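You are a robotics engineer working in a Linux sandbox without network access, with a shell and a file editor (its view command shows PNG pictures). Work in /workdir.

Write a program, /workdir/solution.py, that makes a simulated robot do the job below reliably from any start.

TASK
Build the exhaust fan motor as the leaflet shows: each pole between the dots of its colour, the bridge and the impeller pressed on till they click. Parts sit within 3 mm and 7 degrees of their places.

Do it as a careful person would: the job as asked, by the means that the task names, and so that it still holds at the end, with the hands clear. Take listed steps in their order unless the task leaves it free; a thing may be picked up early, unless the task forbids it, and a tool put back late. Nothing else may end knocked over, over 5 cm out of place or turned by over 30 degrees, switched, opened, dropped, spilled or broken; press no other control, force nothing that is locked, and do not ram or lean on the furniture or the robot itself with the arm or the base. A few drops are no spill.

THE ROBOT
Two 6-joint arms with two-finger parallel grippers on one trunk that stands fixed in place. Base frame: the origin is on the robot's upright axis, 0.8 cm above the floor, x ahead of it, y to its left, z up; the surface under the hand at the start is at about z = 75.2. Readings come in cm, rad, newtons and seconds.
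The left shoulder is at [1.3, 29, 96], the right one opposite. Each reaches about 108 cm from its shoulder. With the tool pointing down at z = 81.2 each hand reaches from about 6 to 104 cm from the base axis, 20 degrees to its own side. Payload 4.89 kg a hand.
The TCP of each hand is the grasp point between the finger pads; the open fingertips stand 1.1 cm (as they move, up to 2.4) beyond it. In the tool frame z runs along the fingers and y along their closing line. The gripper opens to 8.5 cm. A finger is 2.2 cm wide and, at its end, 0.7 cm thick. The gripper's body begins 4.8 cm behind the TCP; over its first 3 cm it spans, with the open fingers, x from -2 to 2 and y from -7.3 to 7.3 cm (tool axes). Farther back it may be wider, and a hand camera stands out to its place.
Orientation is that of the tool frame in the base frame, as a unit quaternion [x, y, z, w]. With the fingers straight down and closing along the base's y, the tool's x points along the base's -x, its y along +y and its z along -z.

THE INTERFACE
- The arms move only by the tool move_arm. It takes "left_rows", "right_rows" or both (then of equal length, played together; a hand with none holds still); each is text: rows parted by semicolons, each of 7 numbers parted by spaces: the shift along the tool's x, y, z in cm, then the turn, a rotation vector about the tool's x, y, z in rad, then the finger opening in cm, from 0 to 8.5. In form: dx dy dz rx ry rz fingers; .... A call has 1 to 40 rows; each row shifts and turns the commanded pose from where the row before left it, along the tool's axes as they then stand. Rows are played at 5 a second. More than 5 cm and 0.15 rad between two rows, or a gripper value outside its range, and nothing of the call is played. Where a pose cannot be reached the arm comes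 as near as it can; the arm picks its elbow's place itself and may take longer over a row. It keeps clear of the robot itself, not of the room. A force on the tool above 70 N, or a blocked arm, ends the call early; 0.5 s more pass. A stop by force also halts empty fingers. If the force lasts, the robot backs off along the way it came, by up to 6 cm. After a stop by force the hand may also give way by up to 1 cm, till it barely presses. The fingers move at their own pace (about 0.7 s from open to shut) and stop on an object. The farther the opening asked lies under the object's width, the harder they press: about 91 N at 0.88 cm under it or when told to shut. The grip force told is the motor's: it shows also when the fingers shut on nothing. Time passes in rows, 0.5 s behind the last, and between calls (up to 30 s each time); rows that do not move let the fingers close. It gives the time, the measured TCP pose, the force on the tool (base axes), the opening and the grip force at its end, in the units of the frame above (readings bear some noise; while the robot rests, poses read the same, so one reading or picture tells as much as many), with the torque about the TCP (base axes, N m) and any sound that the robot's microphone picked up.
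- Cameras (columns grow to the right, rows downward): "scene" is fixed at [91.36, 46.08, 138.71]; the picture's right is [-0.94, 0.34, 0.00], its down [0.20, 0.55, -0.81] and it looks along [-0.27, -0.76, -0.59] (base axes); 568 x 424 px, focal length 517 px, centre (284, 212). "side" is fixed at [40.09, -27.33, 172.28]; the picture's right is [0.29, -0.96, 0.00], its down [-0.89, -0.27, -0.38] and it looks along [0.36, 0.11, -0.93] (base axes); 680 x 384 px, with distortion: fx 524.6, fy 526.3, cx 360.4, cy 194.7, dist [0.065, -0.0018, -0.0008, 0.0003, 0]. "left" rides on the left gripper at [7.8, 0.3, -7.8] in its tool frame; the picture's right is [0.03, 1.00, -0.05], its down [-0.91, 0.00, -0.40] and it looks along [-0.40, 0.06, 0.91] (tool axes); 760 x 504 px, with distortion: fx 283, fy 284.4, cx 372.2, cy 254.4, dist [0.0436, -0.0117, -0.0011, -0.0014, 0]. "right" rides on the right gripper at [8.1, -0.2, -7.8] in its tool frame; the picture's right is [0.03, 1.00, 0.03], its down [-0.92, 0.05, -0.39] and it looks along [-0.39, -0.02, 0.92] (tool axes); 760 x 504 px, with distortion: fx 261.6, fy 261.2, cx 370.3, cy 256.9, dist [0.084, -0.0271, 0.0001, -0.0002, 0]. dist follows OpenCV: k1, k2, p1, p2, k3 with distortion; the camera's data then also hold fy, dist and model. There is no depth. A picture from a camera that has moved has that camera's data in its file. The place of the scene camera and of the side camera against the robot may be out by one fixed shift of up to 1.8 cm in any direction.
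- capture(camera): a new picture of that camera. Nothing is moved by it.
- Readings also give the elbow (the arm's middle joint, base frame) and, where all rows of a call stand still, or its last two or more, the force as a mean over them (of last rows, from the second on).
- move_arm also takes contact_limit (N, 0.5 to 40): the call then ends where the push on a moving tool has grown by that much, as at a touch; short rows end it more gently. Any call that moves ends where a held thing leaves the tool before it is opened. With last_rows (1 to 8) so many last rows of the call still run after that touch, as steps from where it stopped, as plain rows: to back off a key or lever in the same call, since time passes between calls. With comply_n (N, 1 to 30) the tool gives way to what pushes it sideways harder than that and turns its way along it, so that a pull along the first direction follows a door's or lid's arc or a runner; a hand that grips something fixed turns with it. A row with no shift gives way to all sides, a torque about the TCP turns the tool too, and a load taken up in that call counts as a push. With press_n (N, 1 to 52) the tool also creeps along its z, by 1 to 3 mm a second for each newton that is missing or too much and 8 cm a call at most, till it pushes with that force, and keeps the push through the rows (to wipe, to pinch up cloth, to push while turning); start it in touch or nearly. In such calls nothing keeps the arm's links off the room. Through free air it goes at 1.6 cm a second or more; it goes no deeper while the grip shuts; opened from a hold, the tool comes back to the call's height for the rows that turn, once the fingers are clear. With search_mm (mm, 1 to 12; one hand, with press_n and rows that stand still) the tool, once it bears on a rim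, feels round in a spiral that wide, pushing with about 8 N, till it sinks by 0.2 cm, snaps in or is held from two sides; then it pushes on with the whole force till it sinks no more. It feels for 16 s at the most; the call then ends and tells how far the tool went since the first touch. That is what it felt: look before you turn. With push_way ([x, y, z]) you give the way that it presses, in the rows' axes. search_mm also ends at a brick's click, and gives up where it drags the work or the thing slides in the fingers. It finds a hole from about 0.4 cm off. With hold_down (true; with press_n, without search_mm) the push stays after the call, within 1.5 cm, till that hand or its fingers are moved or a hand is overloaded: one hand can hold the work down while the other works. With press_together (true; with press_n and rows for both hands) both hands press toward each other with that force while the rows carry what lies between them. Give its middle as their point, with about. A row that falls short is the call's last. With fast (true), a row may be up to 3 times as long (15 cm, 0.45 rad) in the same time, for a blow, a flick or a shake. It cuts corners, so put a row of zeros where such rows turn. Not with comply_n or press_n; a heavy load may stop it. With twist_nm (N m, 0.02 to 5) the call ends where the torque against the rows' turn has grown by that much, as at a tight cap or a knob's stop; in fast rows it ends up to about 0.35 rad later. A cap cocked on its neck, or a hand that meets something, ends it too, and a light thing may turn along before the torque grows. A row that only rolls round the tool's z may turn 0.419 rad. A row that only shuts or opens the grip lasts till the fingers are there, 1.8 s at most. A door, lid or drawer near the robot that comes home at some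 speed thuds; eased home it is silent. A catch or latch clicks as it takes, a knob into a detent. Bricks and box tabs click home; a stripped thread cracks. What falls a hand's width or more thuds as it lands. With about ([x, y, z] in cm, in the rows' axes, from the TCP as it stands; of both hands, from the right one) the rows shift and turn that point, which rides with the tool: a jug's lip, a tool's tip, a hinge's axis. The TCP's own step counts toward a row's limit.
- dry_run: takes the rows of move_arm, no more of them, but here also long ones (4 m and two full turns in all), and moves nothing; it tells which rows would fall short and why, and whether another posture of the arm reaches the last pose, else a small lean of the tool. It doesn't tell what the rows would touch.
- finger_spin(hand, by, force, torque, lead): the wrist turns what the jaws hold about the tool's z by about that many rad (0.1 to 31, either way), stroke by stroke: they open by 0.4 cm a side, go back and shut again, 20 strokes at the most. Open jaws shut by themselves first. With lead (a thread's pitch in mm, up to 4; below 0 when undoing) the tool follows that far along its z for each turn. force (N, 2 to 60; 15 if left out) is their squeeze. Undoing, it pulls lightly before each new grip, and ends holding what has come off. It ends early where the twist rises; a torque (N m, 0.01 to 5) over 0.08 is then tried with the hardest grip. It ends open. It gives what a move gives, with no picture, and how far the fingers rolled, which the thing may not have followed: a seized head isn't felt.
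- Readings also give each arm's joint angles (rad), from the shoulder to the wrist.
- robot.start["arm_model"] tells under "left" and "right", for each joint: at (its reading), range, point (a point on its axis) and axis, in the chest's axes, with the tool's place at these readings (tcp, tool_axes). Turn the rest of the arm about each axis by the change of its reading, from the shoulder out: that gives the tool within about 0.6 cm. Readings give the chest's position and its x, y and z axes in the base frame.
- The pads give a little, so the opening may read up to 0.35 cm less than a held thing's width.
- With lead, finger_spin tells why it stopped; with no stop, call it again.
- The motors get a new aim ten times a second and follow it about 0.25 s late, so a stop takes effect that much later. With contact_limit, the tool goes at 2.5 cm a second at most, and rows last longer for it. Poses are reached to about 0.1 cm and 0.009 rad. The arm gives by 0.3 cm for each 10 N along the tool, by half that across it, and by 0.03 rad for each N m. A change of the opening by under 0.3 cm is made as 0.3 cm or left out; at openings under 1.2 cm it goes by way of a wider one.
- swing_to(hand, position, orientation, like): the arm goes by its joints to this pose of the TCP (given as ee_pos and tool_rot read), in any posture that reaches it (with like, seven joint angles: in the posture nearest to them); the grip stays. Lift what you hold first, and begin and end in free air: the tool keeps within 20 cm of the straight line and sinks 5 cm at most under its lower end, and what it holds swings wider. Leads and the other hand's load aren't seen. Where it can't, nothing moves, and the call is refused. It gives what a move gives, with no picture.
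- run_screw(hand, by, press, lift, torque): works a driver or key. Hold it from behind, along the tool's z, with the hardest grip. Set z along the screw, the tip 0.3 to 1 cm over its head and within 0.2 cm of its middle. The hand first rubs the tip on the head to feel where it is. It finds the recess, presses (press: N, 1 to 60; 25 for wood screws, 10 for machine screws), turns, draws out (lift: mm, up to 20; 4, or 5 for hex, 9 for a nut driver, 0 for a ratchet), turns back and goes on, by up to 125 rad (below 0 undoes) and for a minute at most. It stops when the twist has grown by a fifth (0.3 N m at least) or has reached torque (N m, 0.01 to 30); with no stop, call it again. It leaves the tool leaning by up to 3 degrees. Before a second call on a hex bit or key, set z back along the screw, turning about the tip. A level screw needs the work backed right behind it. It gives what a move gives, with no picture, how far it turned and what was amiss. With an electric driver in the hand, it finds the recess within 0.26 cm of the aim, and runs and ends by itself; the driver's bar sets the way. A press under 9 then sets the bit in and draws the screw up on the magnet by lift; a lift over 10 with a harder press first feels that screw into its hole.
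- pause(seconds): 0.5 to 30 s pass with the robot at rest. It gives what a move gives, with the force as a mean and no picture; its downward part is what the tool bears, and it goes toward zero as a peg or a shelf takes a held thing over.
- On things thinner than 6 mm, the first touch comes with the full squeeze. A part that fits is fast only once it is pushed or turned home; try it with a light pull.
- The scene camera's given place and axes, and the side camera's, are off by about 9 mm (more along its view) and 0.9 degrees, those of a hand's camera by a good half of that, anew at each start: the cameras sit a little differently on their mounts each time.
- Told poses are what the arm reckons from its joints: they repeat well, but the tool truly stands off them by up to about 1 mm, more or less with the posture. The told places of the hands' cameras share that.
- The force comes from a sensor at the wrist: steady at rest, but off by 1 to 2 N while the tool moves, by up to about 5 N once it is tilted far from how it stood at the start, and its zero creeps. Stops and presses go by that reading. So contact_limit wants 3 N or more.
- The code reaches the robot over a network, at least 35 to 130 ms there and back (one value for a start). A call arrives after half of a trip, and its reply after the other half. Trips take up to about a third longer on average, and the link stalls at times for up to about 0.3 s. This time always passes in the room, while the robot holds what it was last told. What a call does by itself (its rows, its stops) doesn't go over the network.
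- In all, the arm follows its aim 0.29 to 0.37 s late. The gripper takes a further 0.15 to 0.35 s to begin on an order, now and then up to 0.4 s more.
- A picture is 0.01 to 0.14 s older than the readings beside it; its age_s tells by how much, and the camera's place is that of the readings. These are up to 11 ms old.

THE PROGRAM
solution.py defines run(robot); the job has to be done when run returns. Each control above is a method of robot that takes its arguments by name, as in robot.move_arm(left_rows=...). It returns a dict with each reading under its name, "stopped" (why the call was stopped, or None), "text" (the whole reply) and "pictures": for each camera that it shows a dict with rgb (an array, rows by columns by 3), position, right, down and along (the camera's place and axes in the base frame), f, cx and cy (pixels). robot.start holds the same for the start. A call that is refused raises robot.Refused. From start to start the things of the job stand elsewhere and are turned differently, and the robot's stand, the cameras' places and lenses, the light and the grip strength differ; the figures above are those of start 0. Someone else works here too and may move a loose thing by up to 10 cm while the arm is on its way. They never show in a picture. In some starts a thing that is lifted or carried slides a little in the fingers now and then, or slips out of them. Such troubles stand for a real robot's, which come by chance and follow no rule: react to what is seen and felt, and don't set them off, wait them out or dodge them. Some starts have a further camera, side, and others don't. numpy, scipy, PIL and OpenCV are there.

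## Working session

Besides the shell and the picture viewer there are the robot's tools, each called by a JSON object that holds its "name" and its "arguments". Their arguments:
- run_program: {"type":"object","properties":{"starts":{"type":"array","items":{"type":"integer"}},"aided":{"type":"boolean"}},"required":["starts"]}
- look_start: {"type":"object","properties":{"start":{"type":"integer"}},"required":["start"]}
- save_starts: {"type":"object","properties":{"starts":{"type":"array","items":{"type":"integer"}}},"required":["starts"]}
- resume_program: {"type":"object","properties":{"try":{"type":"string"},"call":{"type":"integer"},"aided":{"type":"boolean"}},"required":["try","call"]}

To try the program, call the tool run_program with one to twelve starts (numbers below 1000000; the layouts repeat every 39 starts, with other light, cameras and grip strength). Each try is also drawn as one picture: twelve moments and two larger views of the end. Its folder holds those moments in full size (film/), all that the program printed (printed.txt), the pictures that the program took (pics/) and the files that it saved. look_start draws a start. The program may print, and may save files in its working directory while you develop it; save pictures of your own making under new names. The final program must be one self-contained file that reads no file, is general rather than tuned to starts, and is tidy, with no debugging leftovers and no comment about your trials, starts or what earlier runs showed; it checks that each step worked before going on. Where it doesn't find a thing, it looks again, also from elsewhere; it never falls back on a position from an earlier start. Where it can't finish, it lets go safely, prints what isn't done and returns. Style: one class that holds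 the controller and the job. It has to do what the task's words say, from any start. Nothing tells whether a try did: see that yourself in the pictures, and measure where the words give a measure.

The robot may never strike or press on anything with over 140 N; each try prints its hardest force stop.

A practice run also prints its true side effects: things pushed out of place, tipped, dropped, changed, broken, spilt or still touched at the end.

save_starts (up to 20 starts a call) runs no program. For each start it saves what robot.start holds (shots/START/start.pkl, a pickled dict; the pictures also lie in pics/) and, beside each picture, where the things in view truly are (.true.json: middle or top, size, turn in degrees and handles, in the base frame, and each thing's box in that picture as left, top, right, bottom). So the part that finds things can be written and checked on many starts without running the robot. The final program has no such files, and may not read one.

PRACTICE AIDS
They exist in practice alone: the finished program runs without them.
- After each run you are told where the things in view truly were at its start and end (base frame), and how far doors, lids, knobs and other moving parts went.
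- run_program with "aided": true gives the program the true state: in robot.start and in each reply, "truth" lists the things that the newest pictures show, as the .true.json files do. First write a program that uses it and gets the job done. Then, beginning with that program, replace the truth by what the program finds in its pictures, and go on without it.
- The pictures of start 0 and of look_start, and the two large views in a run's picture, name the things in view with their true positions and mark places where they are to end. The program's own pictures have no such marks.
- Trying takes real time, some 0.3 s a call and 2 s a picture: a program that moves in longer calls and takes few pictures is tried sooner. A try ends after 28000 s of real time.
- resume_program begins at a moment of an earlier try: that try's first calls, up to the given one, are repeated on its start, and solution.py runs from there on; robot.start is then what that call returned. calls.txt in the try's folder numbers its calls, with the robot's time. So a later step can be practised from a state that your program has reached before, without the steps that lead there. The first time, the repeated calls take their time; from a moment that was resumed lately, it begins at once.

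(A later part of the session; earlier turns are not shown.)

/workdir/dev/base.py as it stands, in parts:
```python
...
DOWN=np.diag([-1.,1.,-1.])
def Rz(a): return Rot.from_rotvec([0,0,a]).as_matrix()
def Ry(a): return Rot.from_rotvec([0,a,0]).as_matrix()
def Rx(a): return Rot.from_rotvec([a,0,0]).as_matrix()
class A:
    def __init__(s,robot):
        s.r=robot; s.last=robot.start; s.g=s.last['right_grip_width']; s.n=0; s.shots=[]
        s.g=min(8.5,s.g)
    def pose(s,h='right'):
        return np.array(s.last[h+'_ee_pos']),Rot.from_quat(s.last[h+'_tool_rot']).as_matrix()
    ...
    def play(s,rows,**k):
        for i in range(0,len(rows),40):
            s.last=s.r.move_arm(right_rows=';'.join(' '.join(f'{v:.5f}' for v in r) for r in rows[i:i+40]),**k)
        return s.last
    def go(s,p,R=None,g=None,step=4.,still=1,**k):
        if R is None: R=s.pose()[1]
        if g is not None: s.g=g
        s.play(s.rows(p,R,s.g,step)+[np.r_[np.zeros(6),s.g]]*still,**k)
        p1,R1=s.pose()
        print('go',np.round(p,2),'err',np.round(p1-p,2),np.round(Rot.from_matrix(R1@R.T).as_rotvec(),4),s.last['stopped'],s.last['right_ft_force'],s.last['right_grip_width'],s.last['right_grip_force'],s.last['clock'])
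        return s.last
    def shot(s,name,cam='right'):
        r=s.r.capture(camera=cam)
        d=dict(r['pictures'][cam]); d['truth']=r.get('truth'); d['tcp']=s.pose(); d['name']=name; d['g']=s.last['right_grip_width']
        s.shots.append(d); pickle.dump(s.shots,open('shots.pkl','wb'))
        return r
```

View /workdir/pics/leaf3.png

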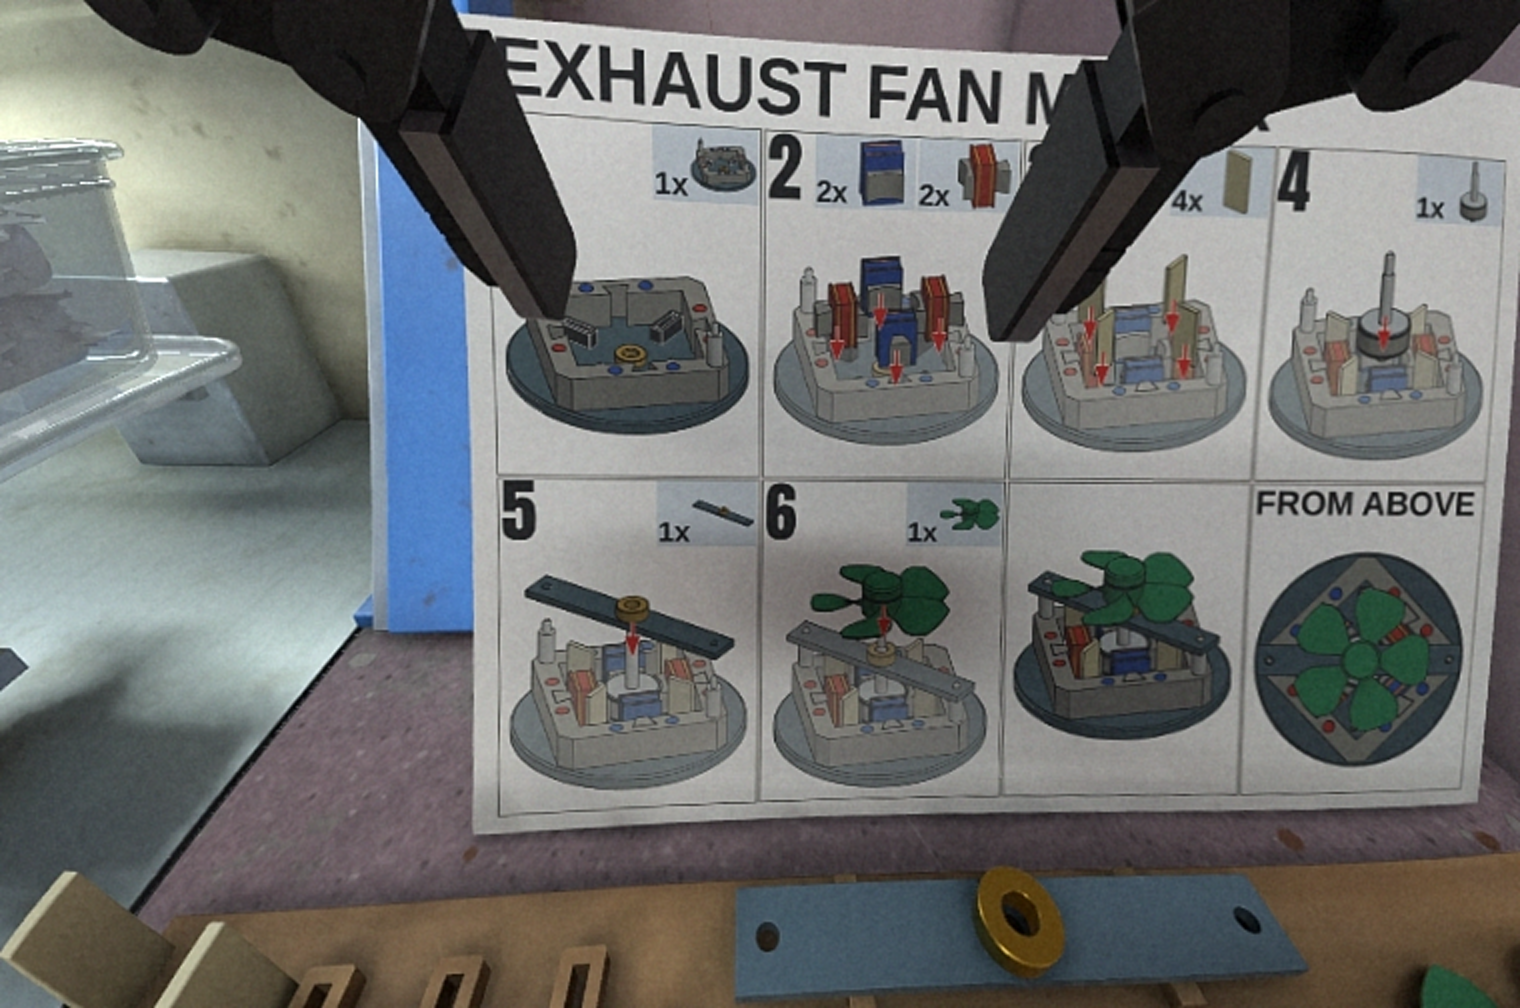

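View /workdir/pics/leaf4.png

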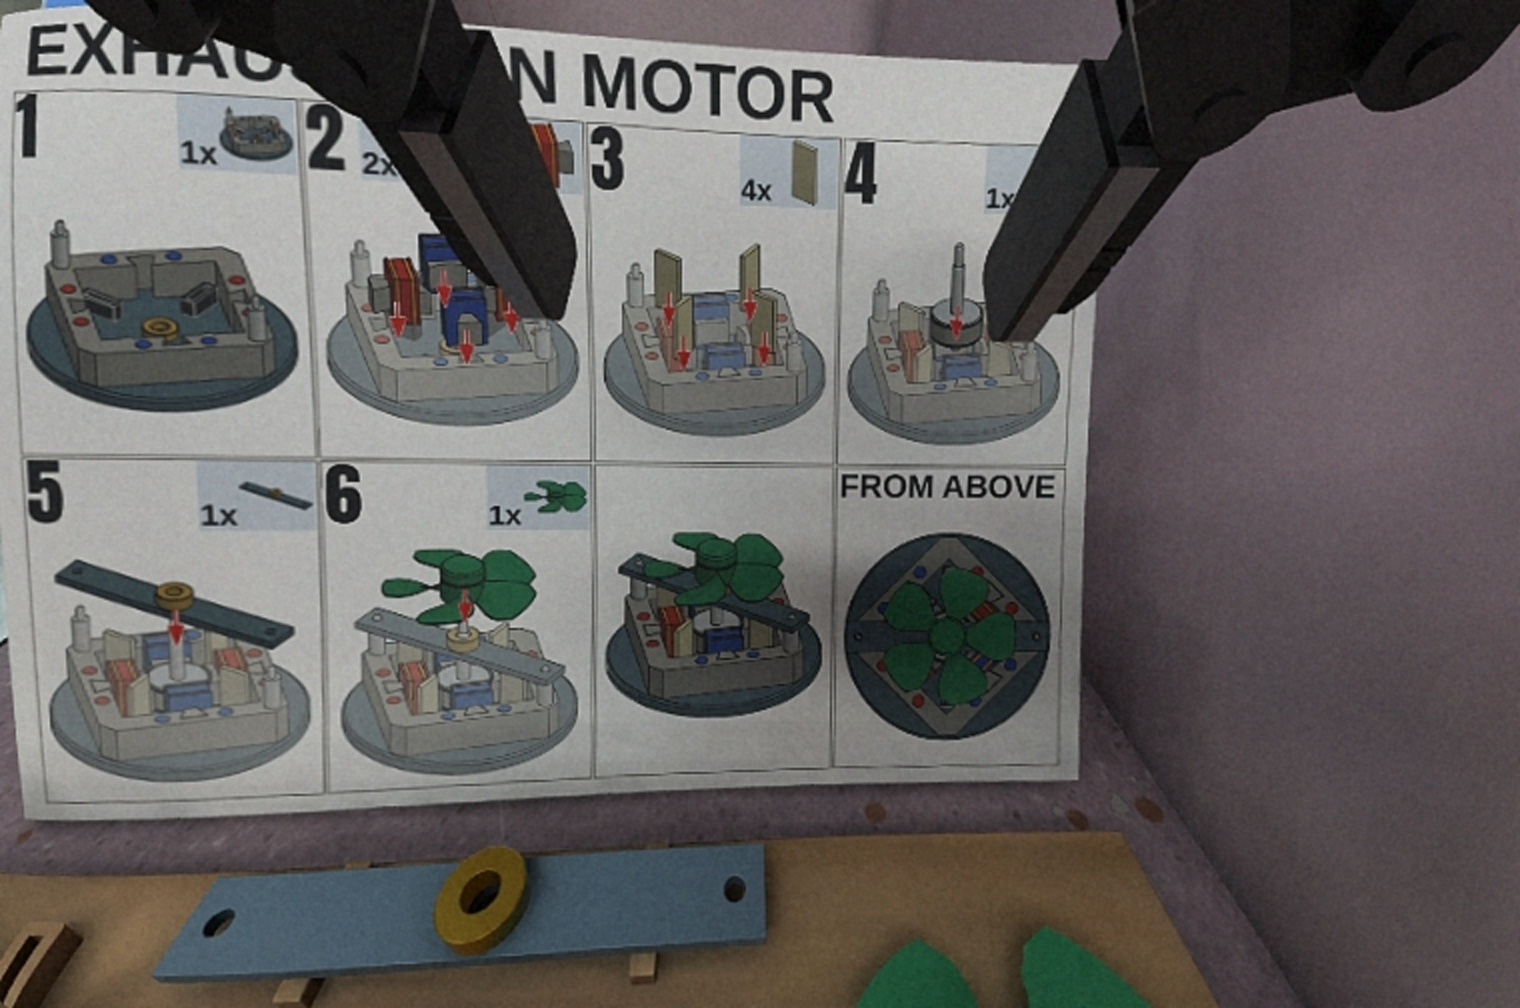

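View /workdir/pics/frame.png

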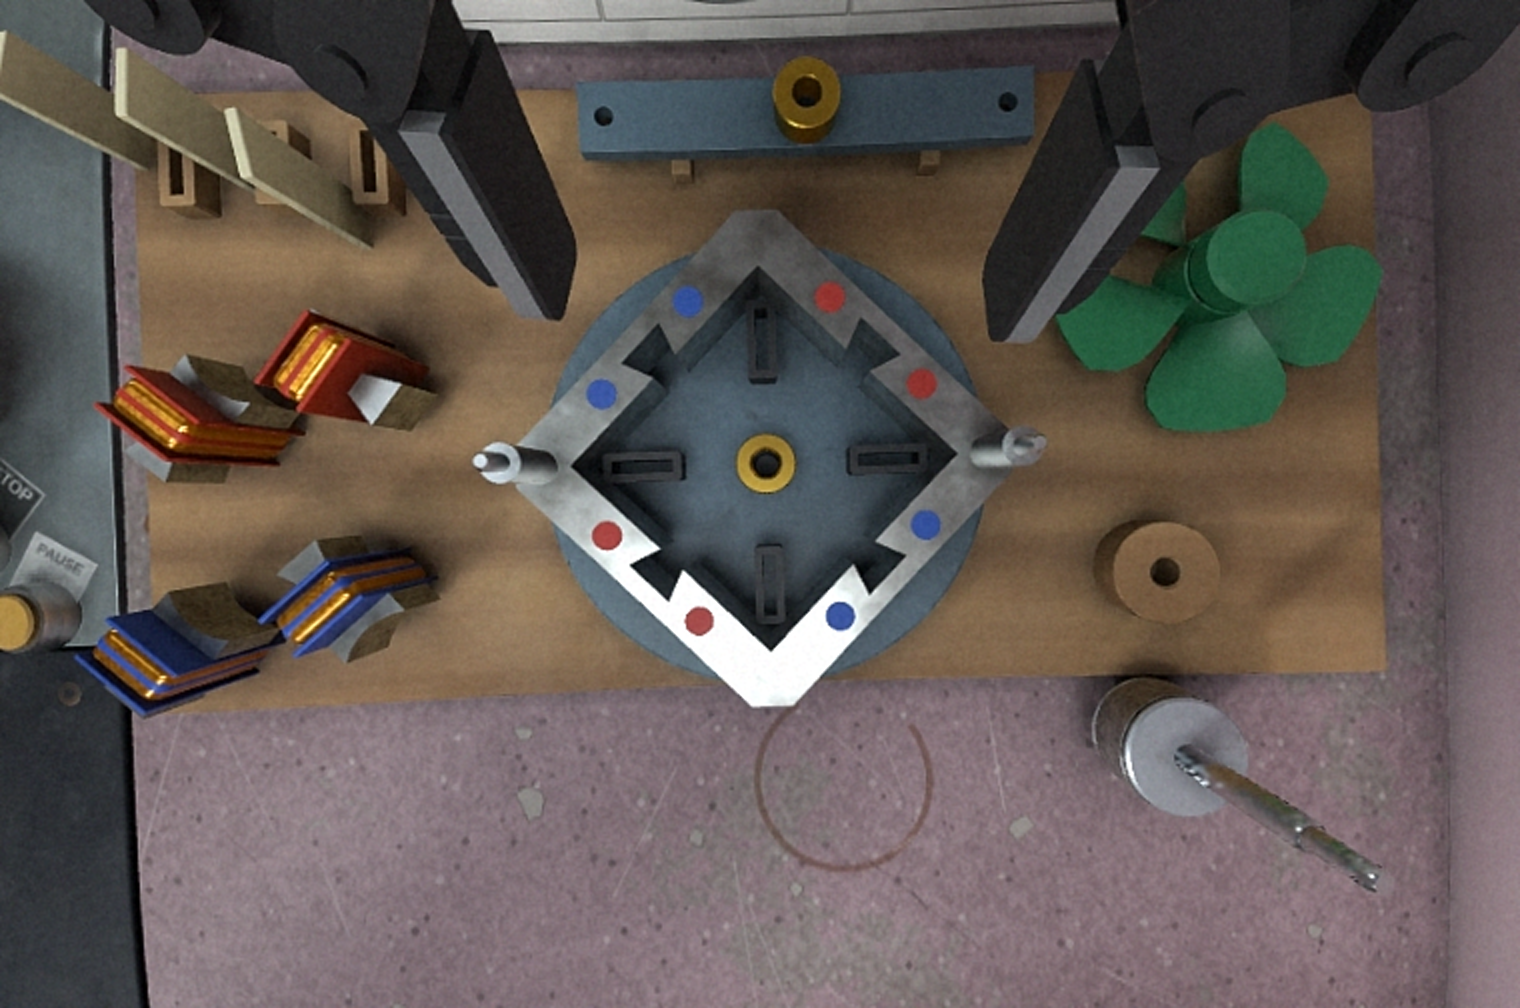

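View /workdir/pics/poles.png

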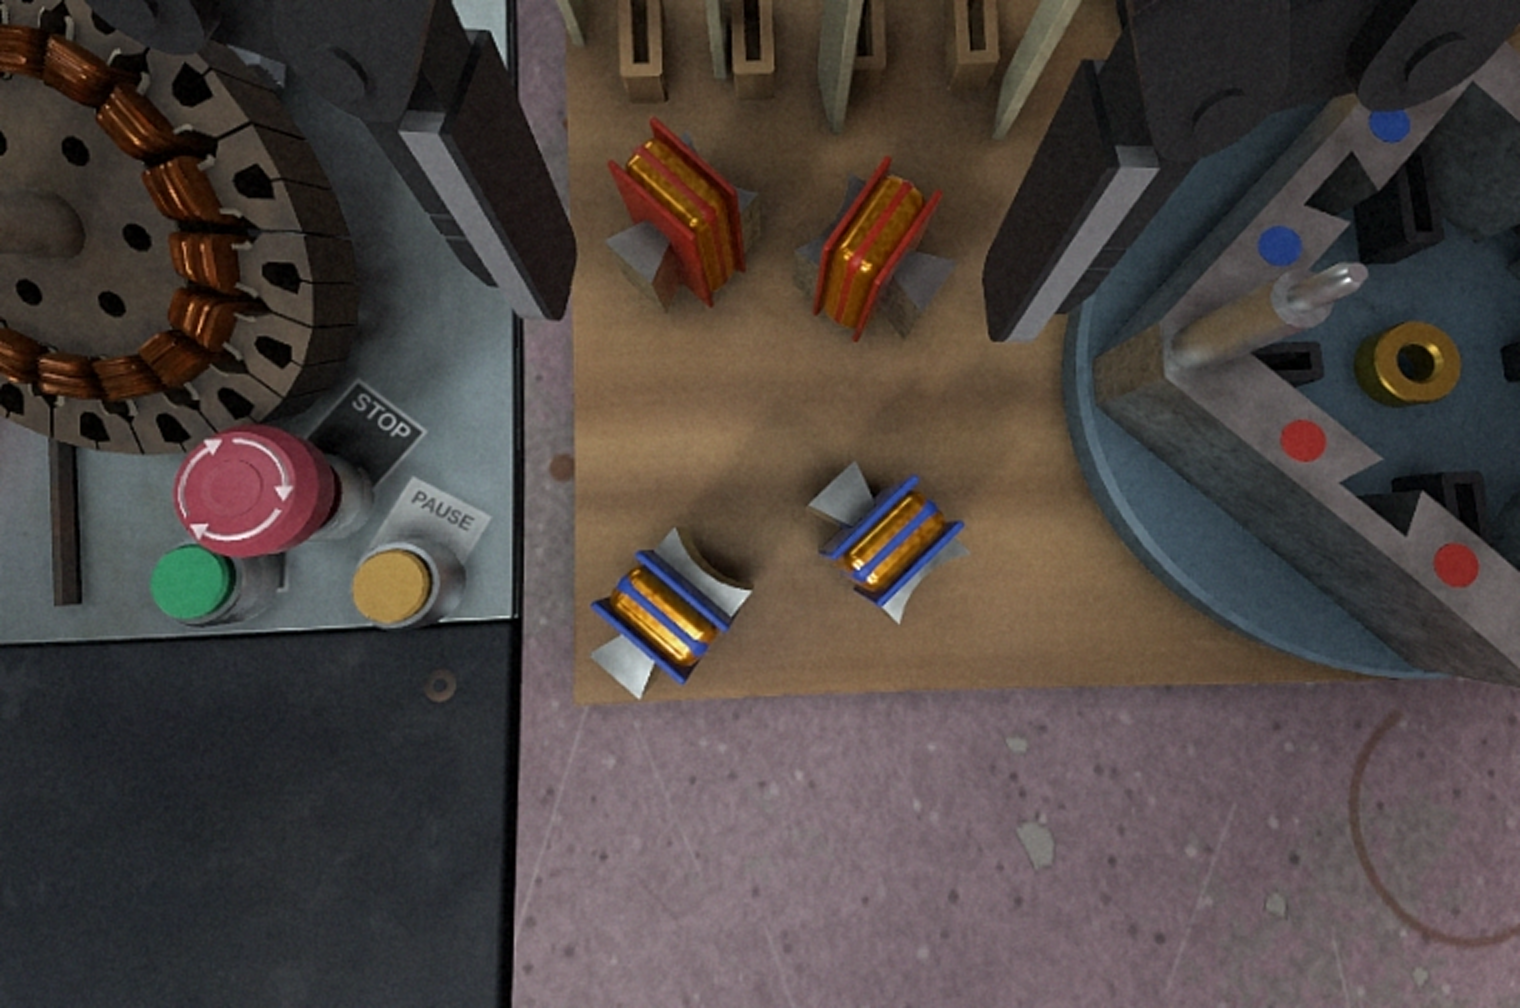

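View /workdir/pics/frame3.png

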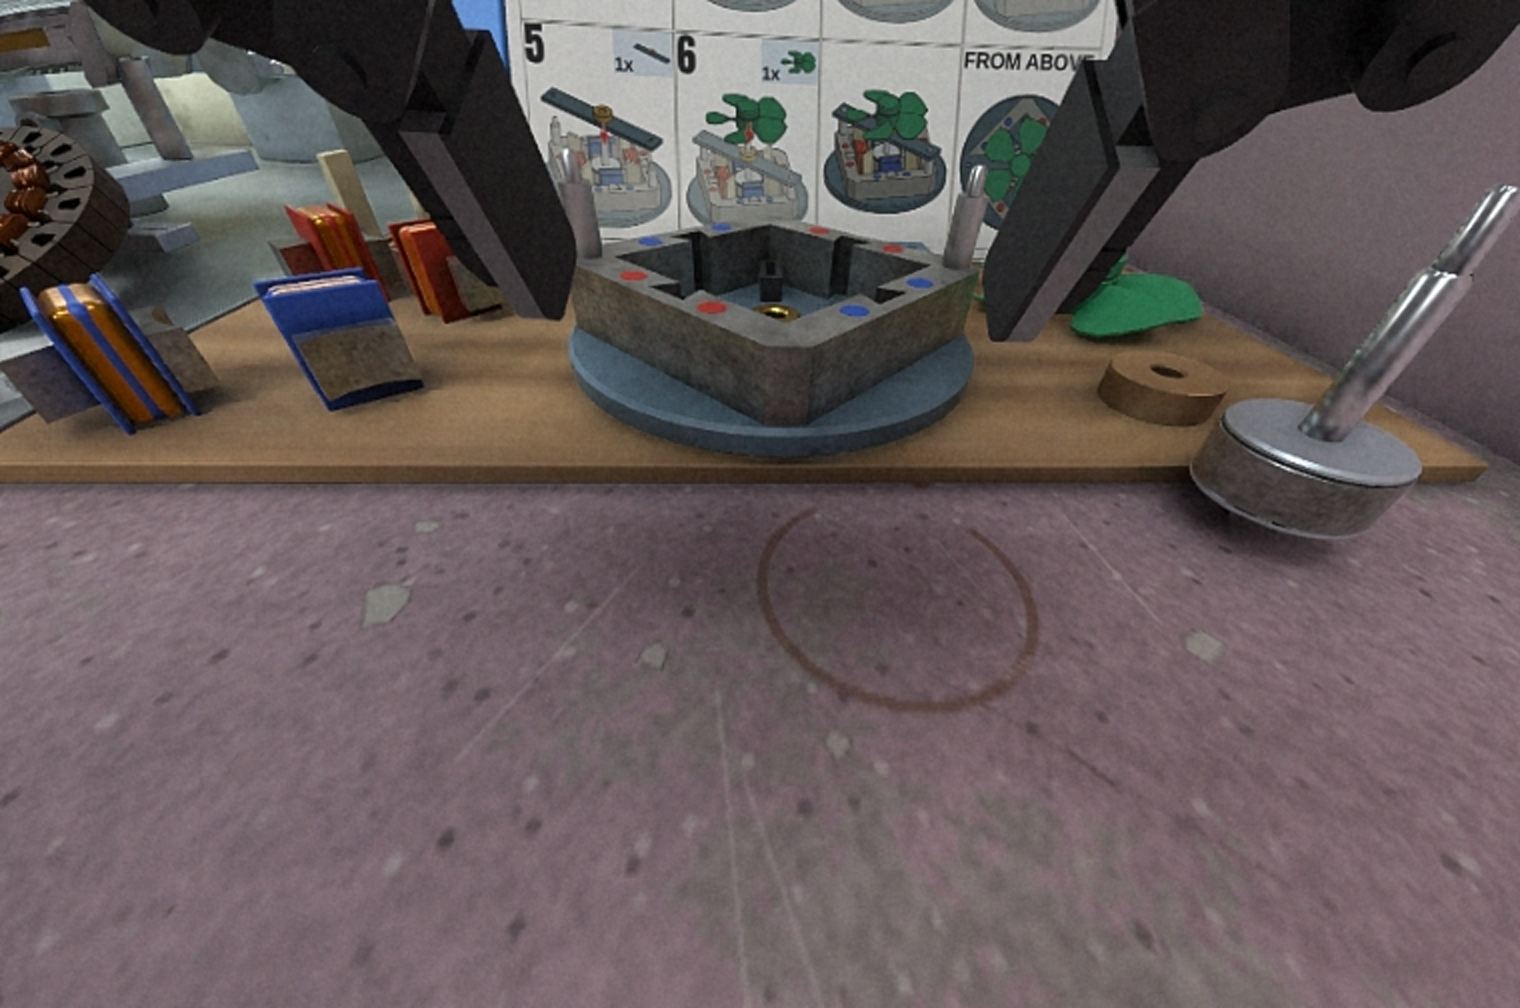

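View /workdir/pics/poles3.png

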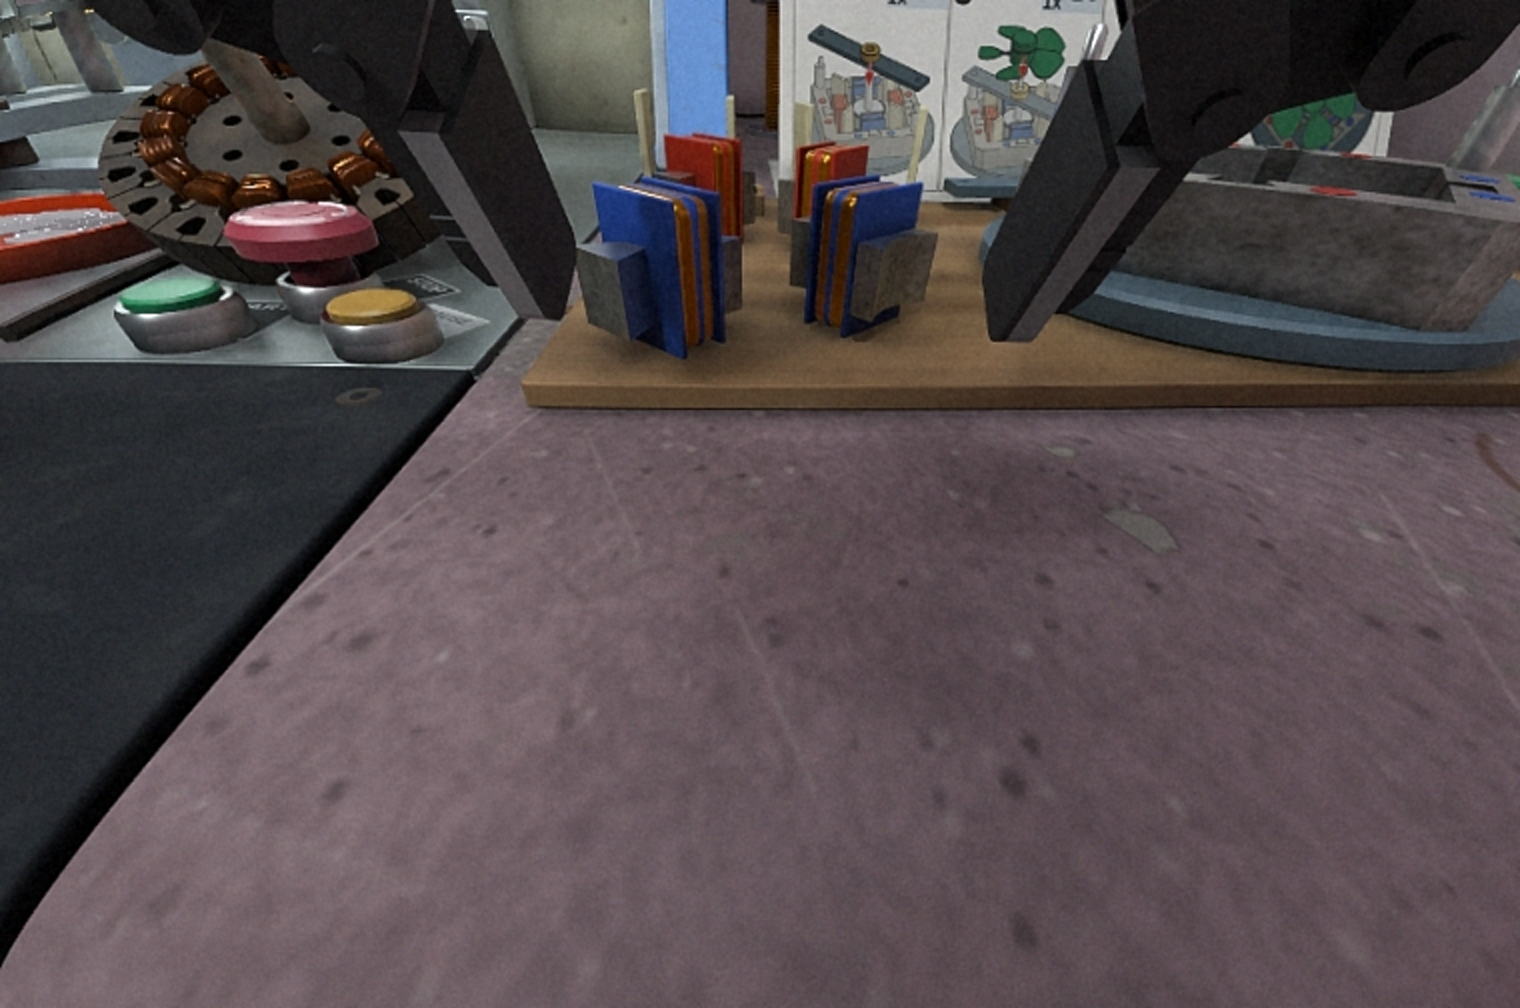

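View /workdir/pics/bridge.png

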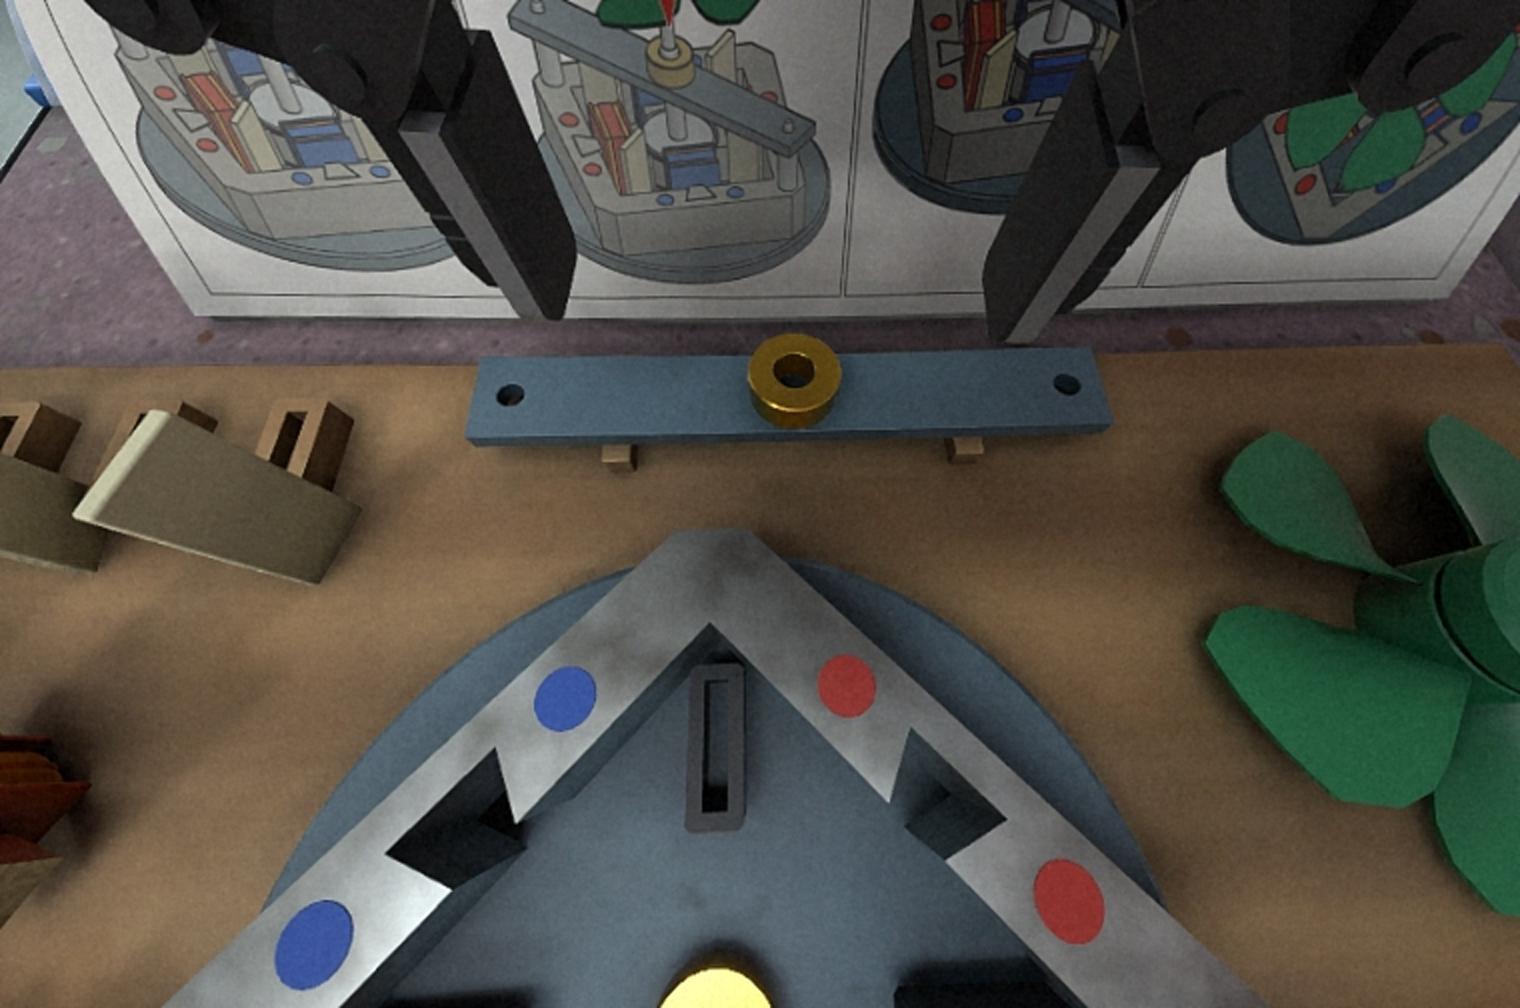

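View /workdir/pics/seps.png

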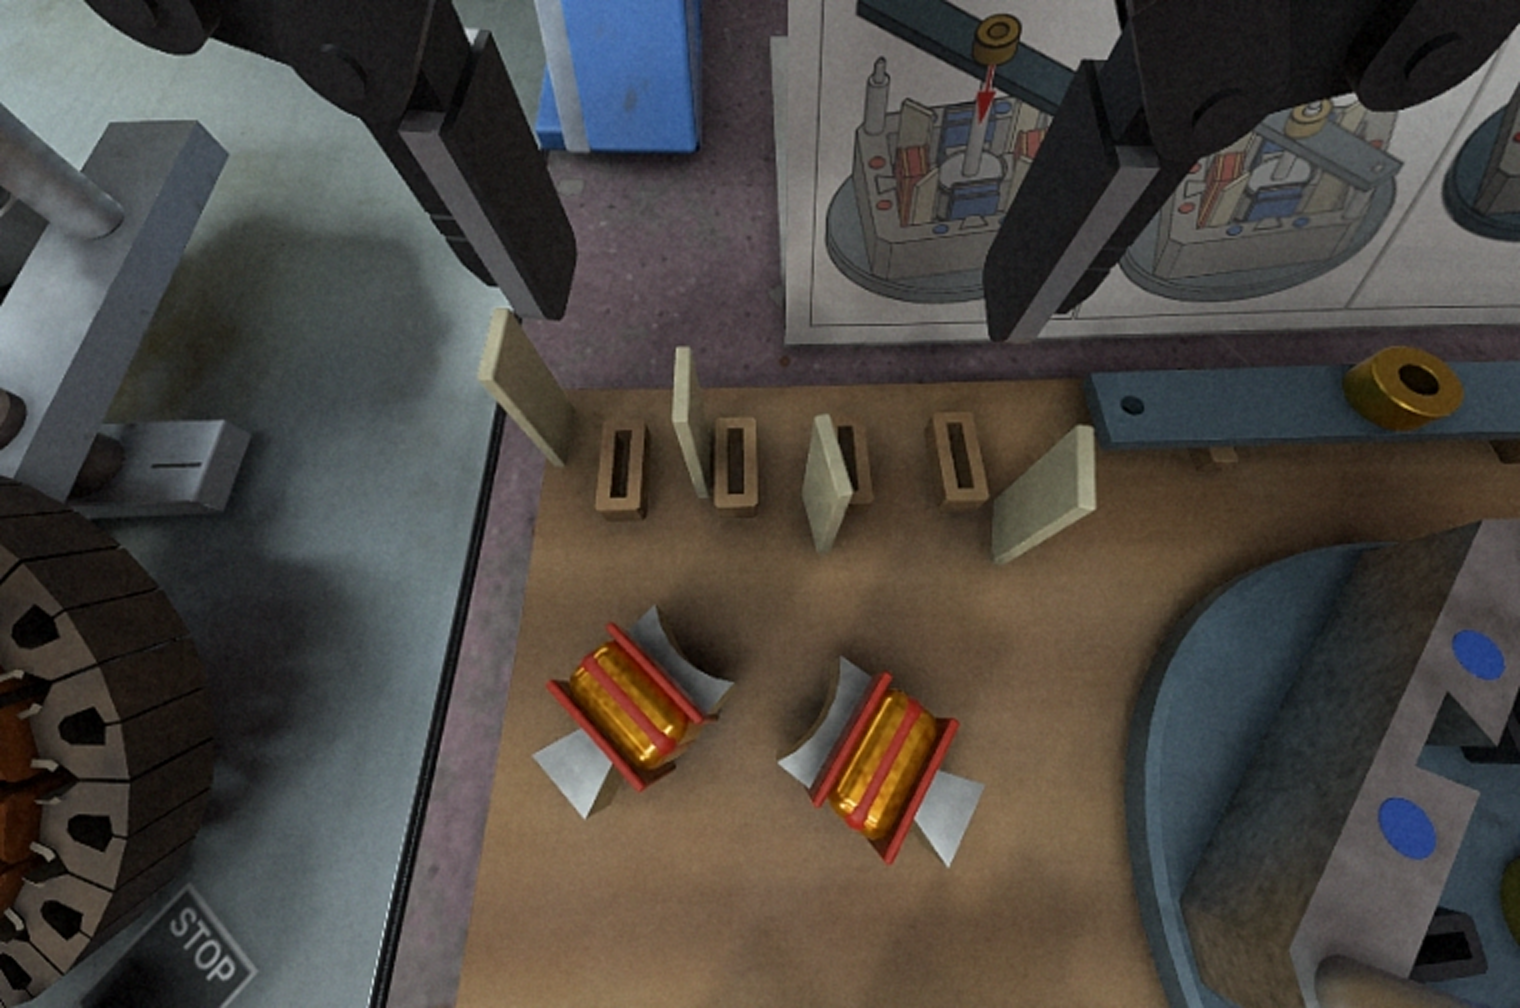

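```bash
cd /workdir; cat dev/base.py > solution.py; cat >> solution.py <<'E'
def run(robot):
    a=A(robot)
    robot.move_arm(left_rows=';'.join(['2 4 -1 0 0 0 8.5']*5))
    def rep(t):
        p,R=a.pose(); print(t,p,np.round(Rot.from_matrix(R@DOWN.T).as_rotvec(),4),a.last['right_ft_force'],a.last['right_grip_width'],a.last['right_grip_force'],a.last['clock'])
    def look(name,tgt,dist,yaw,tilt,roll=0):
        R=Rx(roll)@Rz(yaw)@Ry(tilt)@DOWN
        cam=np.array(tgt)-dist*R@np.array([-.39,0,.92])
        a.go(cam-R@np.array([8,0,-7.8]),R); a.shot(name)
    a.go([76,-22.5,90],DOWN)
    for i in range(3): a.play([np.r_[0,0,0,0,0,0,8.5]]); rep('zero')
    for d in [.02]*5+[-.02]*5+[.1]*3+[-.1]*3+[1,-1,1,-1]: a.play([np.r_[0,d,0,0,0,0,8.5]]); rep(f'y{d}')
    for d in [.02]*4+[-.02]*4+[.1]*2+[-.1]*2: a.play([np.r_[d,0,0,0,0,0,8.5]]); rep(f'x{d}')
    for d in [.3]*4+[-.3]*4+[2,-2,2,-2]: a.play([np.r_[0,0,d,0,0,0,8.5]]); rep(f'z{d}')
    for d in [.3]*4+[-.3]*4: a.play([np.r_[0,0,d,0,0,0,8.5]],contact_limit=4); rep(f'cz{d}')
    for d in [.004]*3+[-.004]*3: a.play([np.r_[0,0,0,0,0,d,8.5]]); rep(f'rz{d}')
    F=[75.8,-22.5,80]
    for i,(dist,yaw,tilt) in enumerate([(20,0,0),(20,.8,0),(20,1.6,0),(20,2.4,0),(20,-.8,0),(20,-1.6,0),(20,-2.4,0),(14,0,.4),(24,0,.4),(18,0,-.4)]):
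        look(f'f{i}',F,dist,yaw,tilt)
    a.go([70,-7,90],DOWN)
    P=[70.1,-7,79]
    for i,(dist,yaw,tilt) in enumerate([(9,0,.4),(9,1.6,.4),(12,2.4,0),(12,.8,0),(12,-.8,0),(12,-2.4,0)]):
        look(f'p{i}',P,dist,yaw,tilt)
    a.go([70,-7,92],DOWN)
    a.go([55,-20,88],DOWN)
    for g in [8.5,6,4,2.5,1.5,.5,0]:
        a.go([55,-20,84],DOWN,g,still=5); a.shot(f'g{g}')
    for g in [0,1.5,3,5,8.5]:
        a.go([55,-20,79],DOWN,g,still=5)
        r=a.go([55,-20,75],DOWN,g,step=.12,still=0,contact_limit=3); print(r['text'][:200])
        a.last=robot.pause(seconds=.5); rep('touch')
        a.go([55,-20,79],DOWN,g)
    a.go([55,-25,92],DOWN)
    a.go([66,-38,89],Rx(-.6)@DOWN); a.shot('r0')
    a.go([58,-38,89],Rx(-.6)@Ry(-.4)@DOWN)
    a.go([60,-38,83],Rx(-.6)@Ry(-.6)@DOWN); a.shot('r1')
    a.go([58,-36,92],Rx(-.6)@DOWN)
    a.go([86,-39,92],Rx(-.6)@DOWN)
    a.go([86,-41,85],Rx(-.6)@DOWN); a.shot('i0')
    a.go([86,-39,92],Rx(-.6)@DOWN)
    a.go([84,-40,86],Rx(-.6)@Rz(-1.57)@DOWN); a.shot('i1')
    a.go([84,-38,94],Rx(-.6)@Rz(-1.57)@DOWN)
    a.go([65.5,-40,90],Rx(-.6)@Rz(-1.57)@DOWN); a.shot('r2')
    a.go([55,-25,100],DOWN)
E
```

```text
(no output)
```

{"name": "run_program", "arguments": {"starts": [0], "aided": true}}

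```text
start 0: the program ran to its end; ended at 187 s after 149 calls; force stops 0; side effects: none; picture: runs/004_start0/film.png
truly, at the start (base frame, cm): red wound pole middle [75.9, -1.5, 78.1], turned 144.0 degrees; fibre separator middle [87.6, 3.3, 78.6], turned -177.0 degrees; blue wound pole middle [70.1, -7.0, 78.1], turned 46.0 degrees; fibre separator middle [86.7, -1.6, 78.6], turned -176.0 degrees; red wound pole middle [78.1, -7.1, 78.1], turned -122.0 degrees; fibre separator middle [84.9, -5.5, 78.6], turned -165.0 degrees; blue wound pole middle [67.3, -1.2, 78.1], turned 143.0 degrees; fibre separator middle [84.9, -11.4, 78.6], turned 171.0 degrees; cage rotor middle [65.5, -38.8, 80.1], turned 86.0 degrees; bearing bridge middle [89.7, -23.5, 77.7], turned -85.0 degrees; green impeller middle [83.8, -40.1, 77.6], turned -175.0 degrees; right emergency stop head middle [70.6, 10.8, 77.6], turned to -0.0 degrees (shut 0.0, open 45.0); right pause button middle [67.9, 7.6, 76.2], slid to -0.0 (shut 0.0, open 0.4); right start button middle [67.8, 13.4, 76.2], slid to -0.0 (shut 0.0, open 0.4); right emergency stop middle [70.6, 10.8, 77.1], slid to -0.0 (shut 0.0, open 0.5); small green screwdriver middle [65.0, 25.0, 81.4], turned -37.0 degrees
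truly, at the end (base frame, cm): red wound pole middle [76.7, 0.5, 78.1], turned 140.0 degrees; fibre separator middle [87.6, 3.3, 78.6], turned -177.0 degrees; blue wound pole middle [70.1, -7.0, 78.1], turned 46.0 degrees; fibre separator middle [86.7, -1.6, 78.6], turned -176.0 degrees; red wound pole middle [78.1, -7.1, 78.1], turned -122.0 degrees; fibre separator middle [84.9, -5.5, 78.6], turned -165.0 degrees; blue wound pole middle [67.3, -1.2, 78.1], turned 143.0 degrees; fibre separator middle [84.9, -11.4, 78.6], turned 171.0 degrees; cage rotor middle [65.5, -38.8, 80.1], turned 86.0 degrees; bearing bridge middle [89.7, -23.5, 77.7], turned -85.0 degrees; green impeller middle [83.8, -40.1, 77.6], turned -175.0 degrees; motor frame middle [75.7, -22.6, 79.9], turned -85.0 degrees; exhaust fan board middle [79.0, -22.4, 76.3], turned -85.0 degrees; small green screwdriver middle [65.0, 25.0, 81.4], turned -37.0 degrees; wound stator middle [73.3, 45.3, 89.3], turned 136.0 degrees; grey spool stand middle [73.7, 42.6, 80.1], turned -85.0 degrees
truly, parts that move: right emergency stop head turns from 0 (shut) to 45 (open) degrees: -0 at the start, -0 to -0 on the way, -0 at the end; right pause button slides from 0 (shut) to 4 (open) mm: -0 at the start, -0 to -0 on the way, -0 at the end; right start button slides from 0 (shut) to 4 (open) mm: -0 at the start, -0 to -0 on the way, -0 at the end; right emergency stop slides from 0 (shut) to 5 (open) mm: -0 at the start, -0 to -0 on the way, -0 at the end
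changed by as much as was asked; the commanded pose now lies on the row's line, as far along as the tool got [-0.4, 0.0, 0.6] 5.0 0.1 149.9
clock: 149.9
left_ee_pos: [45.16, 30.07, 107.69]
left_tool_rot: [0.0, 1.0, 0.0, 0.0]
left_ft_force: [-0.1, -0.2, 0.2]
left_moment: [0.03, -0.02, -0.01]
left_grip_width: 8.53
left_grip_force: 0.1
left_
touch [ 54.99 -20.    77.26] [0.    0.002 0.006] [-0.6, 0.0, 0.3] 5.0 0.1 151.0
go [ 55 -20  79] err [ 0.   -0.01 -0.06] [-0.004 -0.006 -0.004] None [-0.5, 0.0, 0.0] 5.0 0.0 152.2
go [ 55 -20  79] err [-0.01  0.    0.07] [ 0.     0.002 -0.004] None [-0.1, 0.0, -0.3] 8.48 0.1 154.2
go [ 55 -20  75] err [-0.06  0.02  1.25] [0.    0.002 0.006] stopped in row 26 (right hand): the force on the tool changed by as much as was asked; the commanded pose now lies on the row's line, as far along as the tool got [-0.7, 0.2, 0.9] 8.48 0.5 160.0
clock: 160.0
left_ee_pos: [45.16, 30.07, 107.69]
left_tool_rot: [0.0, 1.0, 0.0, 0.0]
left_ft_force: [-0.2, 0.0, 0.3]
left_moment: [0.01, -0.03, -0.01]
left_grip_width: 8.53
left_grip_force: 0.2
left_j
touch [ 54.94 -19.98  76.26] [0.    0.002 0.006] [-0.6, 0.3, 0.6] 8.48 0.5 161.2
go [ 55 -20  79] err [ 0.06 -0.01 -0.01] [0.    0.002 0.004] None [0.2, 0.2, -0.5] 8.48 0.1 162.3
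go [ 55 -25  92] err [-0.09  0.03  0.01] [ 0.002 -0.002 -0.004] None [0.0, 0.4, -0.6] 8.48 0.0 164.1
go [ 66 -38  89] err [ 0.05  0.   -0.01] [-0.003  -0.0007  0.0044] None [-1.9, 0.2, 0.8] 8.48 0.1 166.1
go [ 58 -38  89] err [ 0.02 -0.01 -0.02] [ 0.0002 -0.0021 -0.0051] None [-0.8, -0.6, 1.2] 8.48 0.1 167.8
go [ 60 -38  83] err [-0.09  0.06  0.03] [0.0056 0.0047 0.0039] None [-0.7, -1.1, 1.7] 8.48 0.0 169.2
go [ 58 -36  92] err [ 0.05  0.   -0.08] [-0.0049 -0.0025 -0.0013] None [-1.6, -0.7, 0.4] 8.48 0.0 171.2
go [ 86 -39  92] err [-0.03 -0.07 -0.05] [ 0.0033 -0.0006 -0.0019] None [-1.7, 0.1, 0.6] 8.48 0.0 173.8
go [ 86 -41  85] err [-0.09 -0.02  0.03] [ 0.0014 -0.0006 -0.0019] None [-1.9, 0.7, 1.3] 8.48 0.0 175.2
go [ 86 -39  92] err [0.02 0.04 0.04] [-0.003   0.005   0.0026] None [-1.5, 0.4, 0.7] 8.48 0.1 176.9
go [ 84 -40  86] err [0.02 0.02 0.03] [-0.0032 -0.0059  0.001 ] None [-0.7, 0.3, 0.8] 8.48 0.1 180.3
go [ 84 -38  94] err [0.03 0.03 0.02] [-0.0001  0.0027 -0.0001] None [-1.8, -0.4, 0.7] 8.48 0.0 181.9
go [ 65.5 -40.   90. ] err [ 0.03  0.03 -0.03] [-0.0001  0.0027 -0.0001] None [-1.2, 0.0, 0.8] 8.48 0.1 183.9
go [ 55 -25 100] err [-0.05 -0.13  0.02] [ 0.006 -0.004  0.004] None [0.1, -0.2, -0.6] 8.48 0.0 187.4
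```

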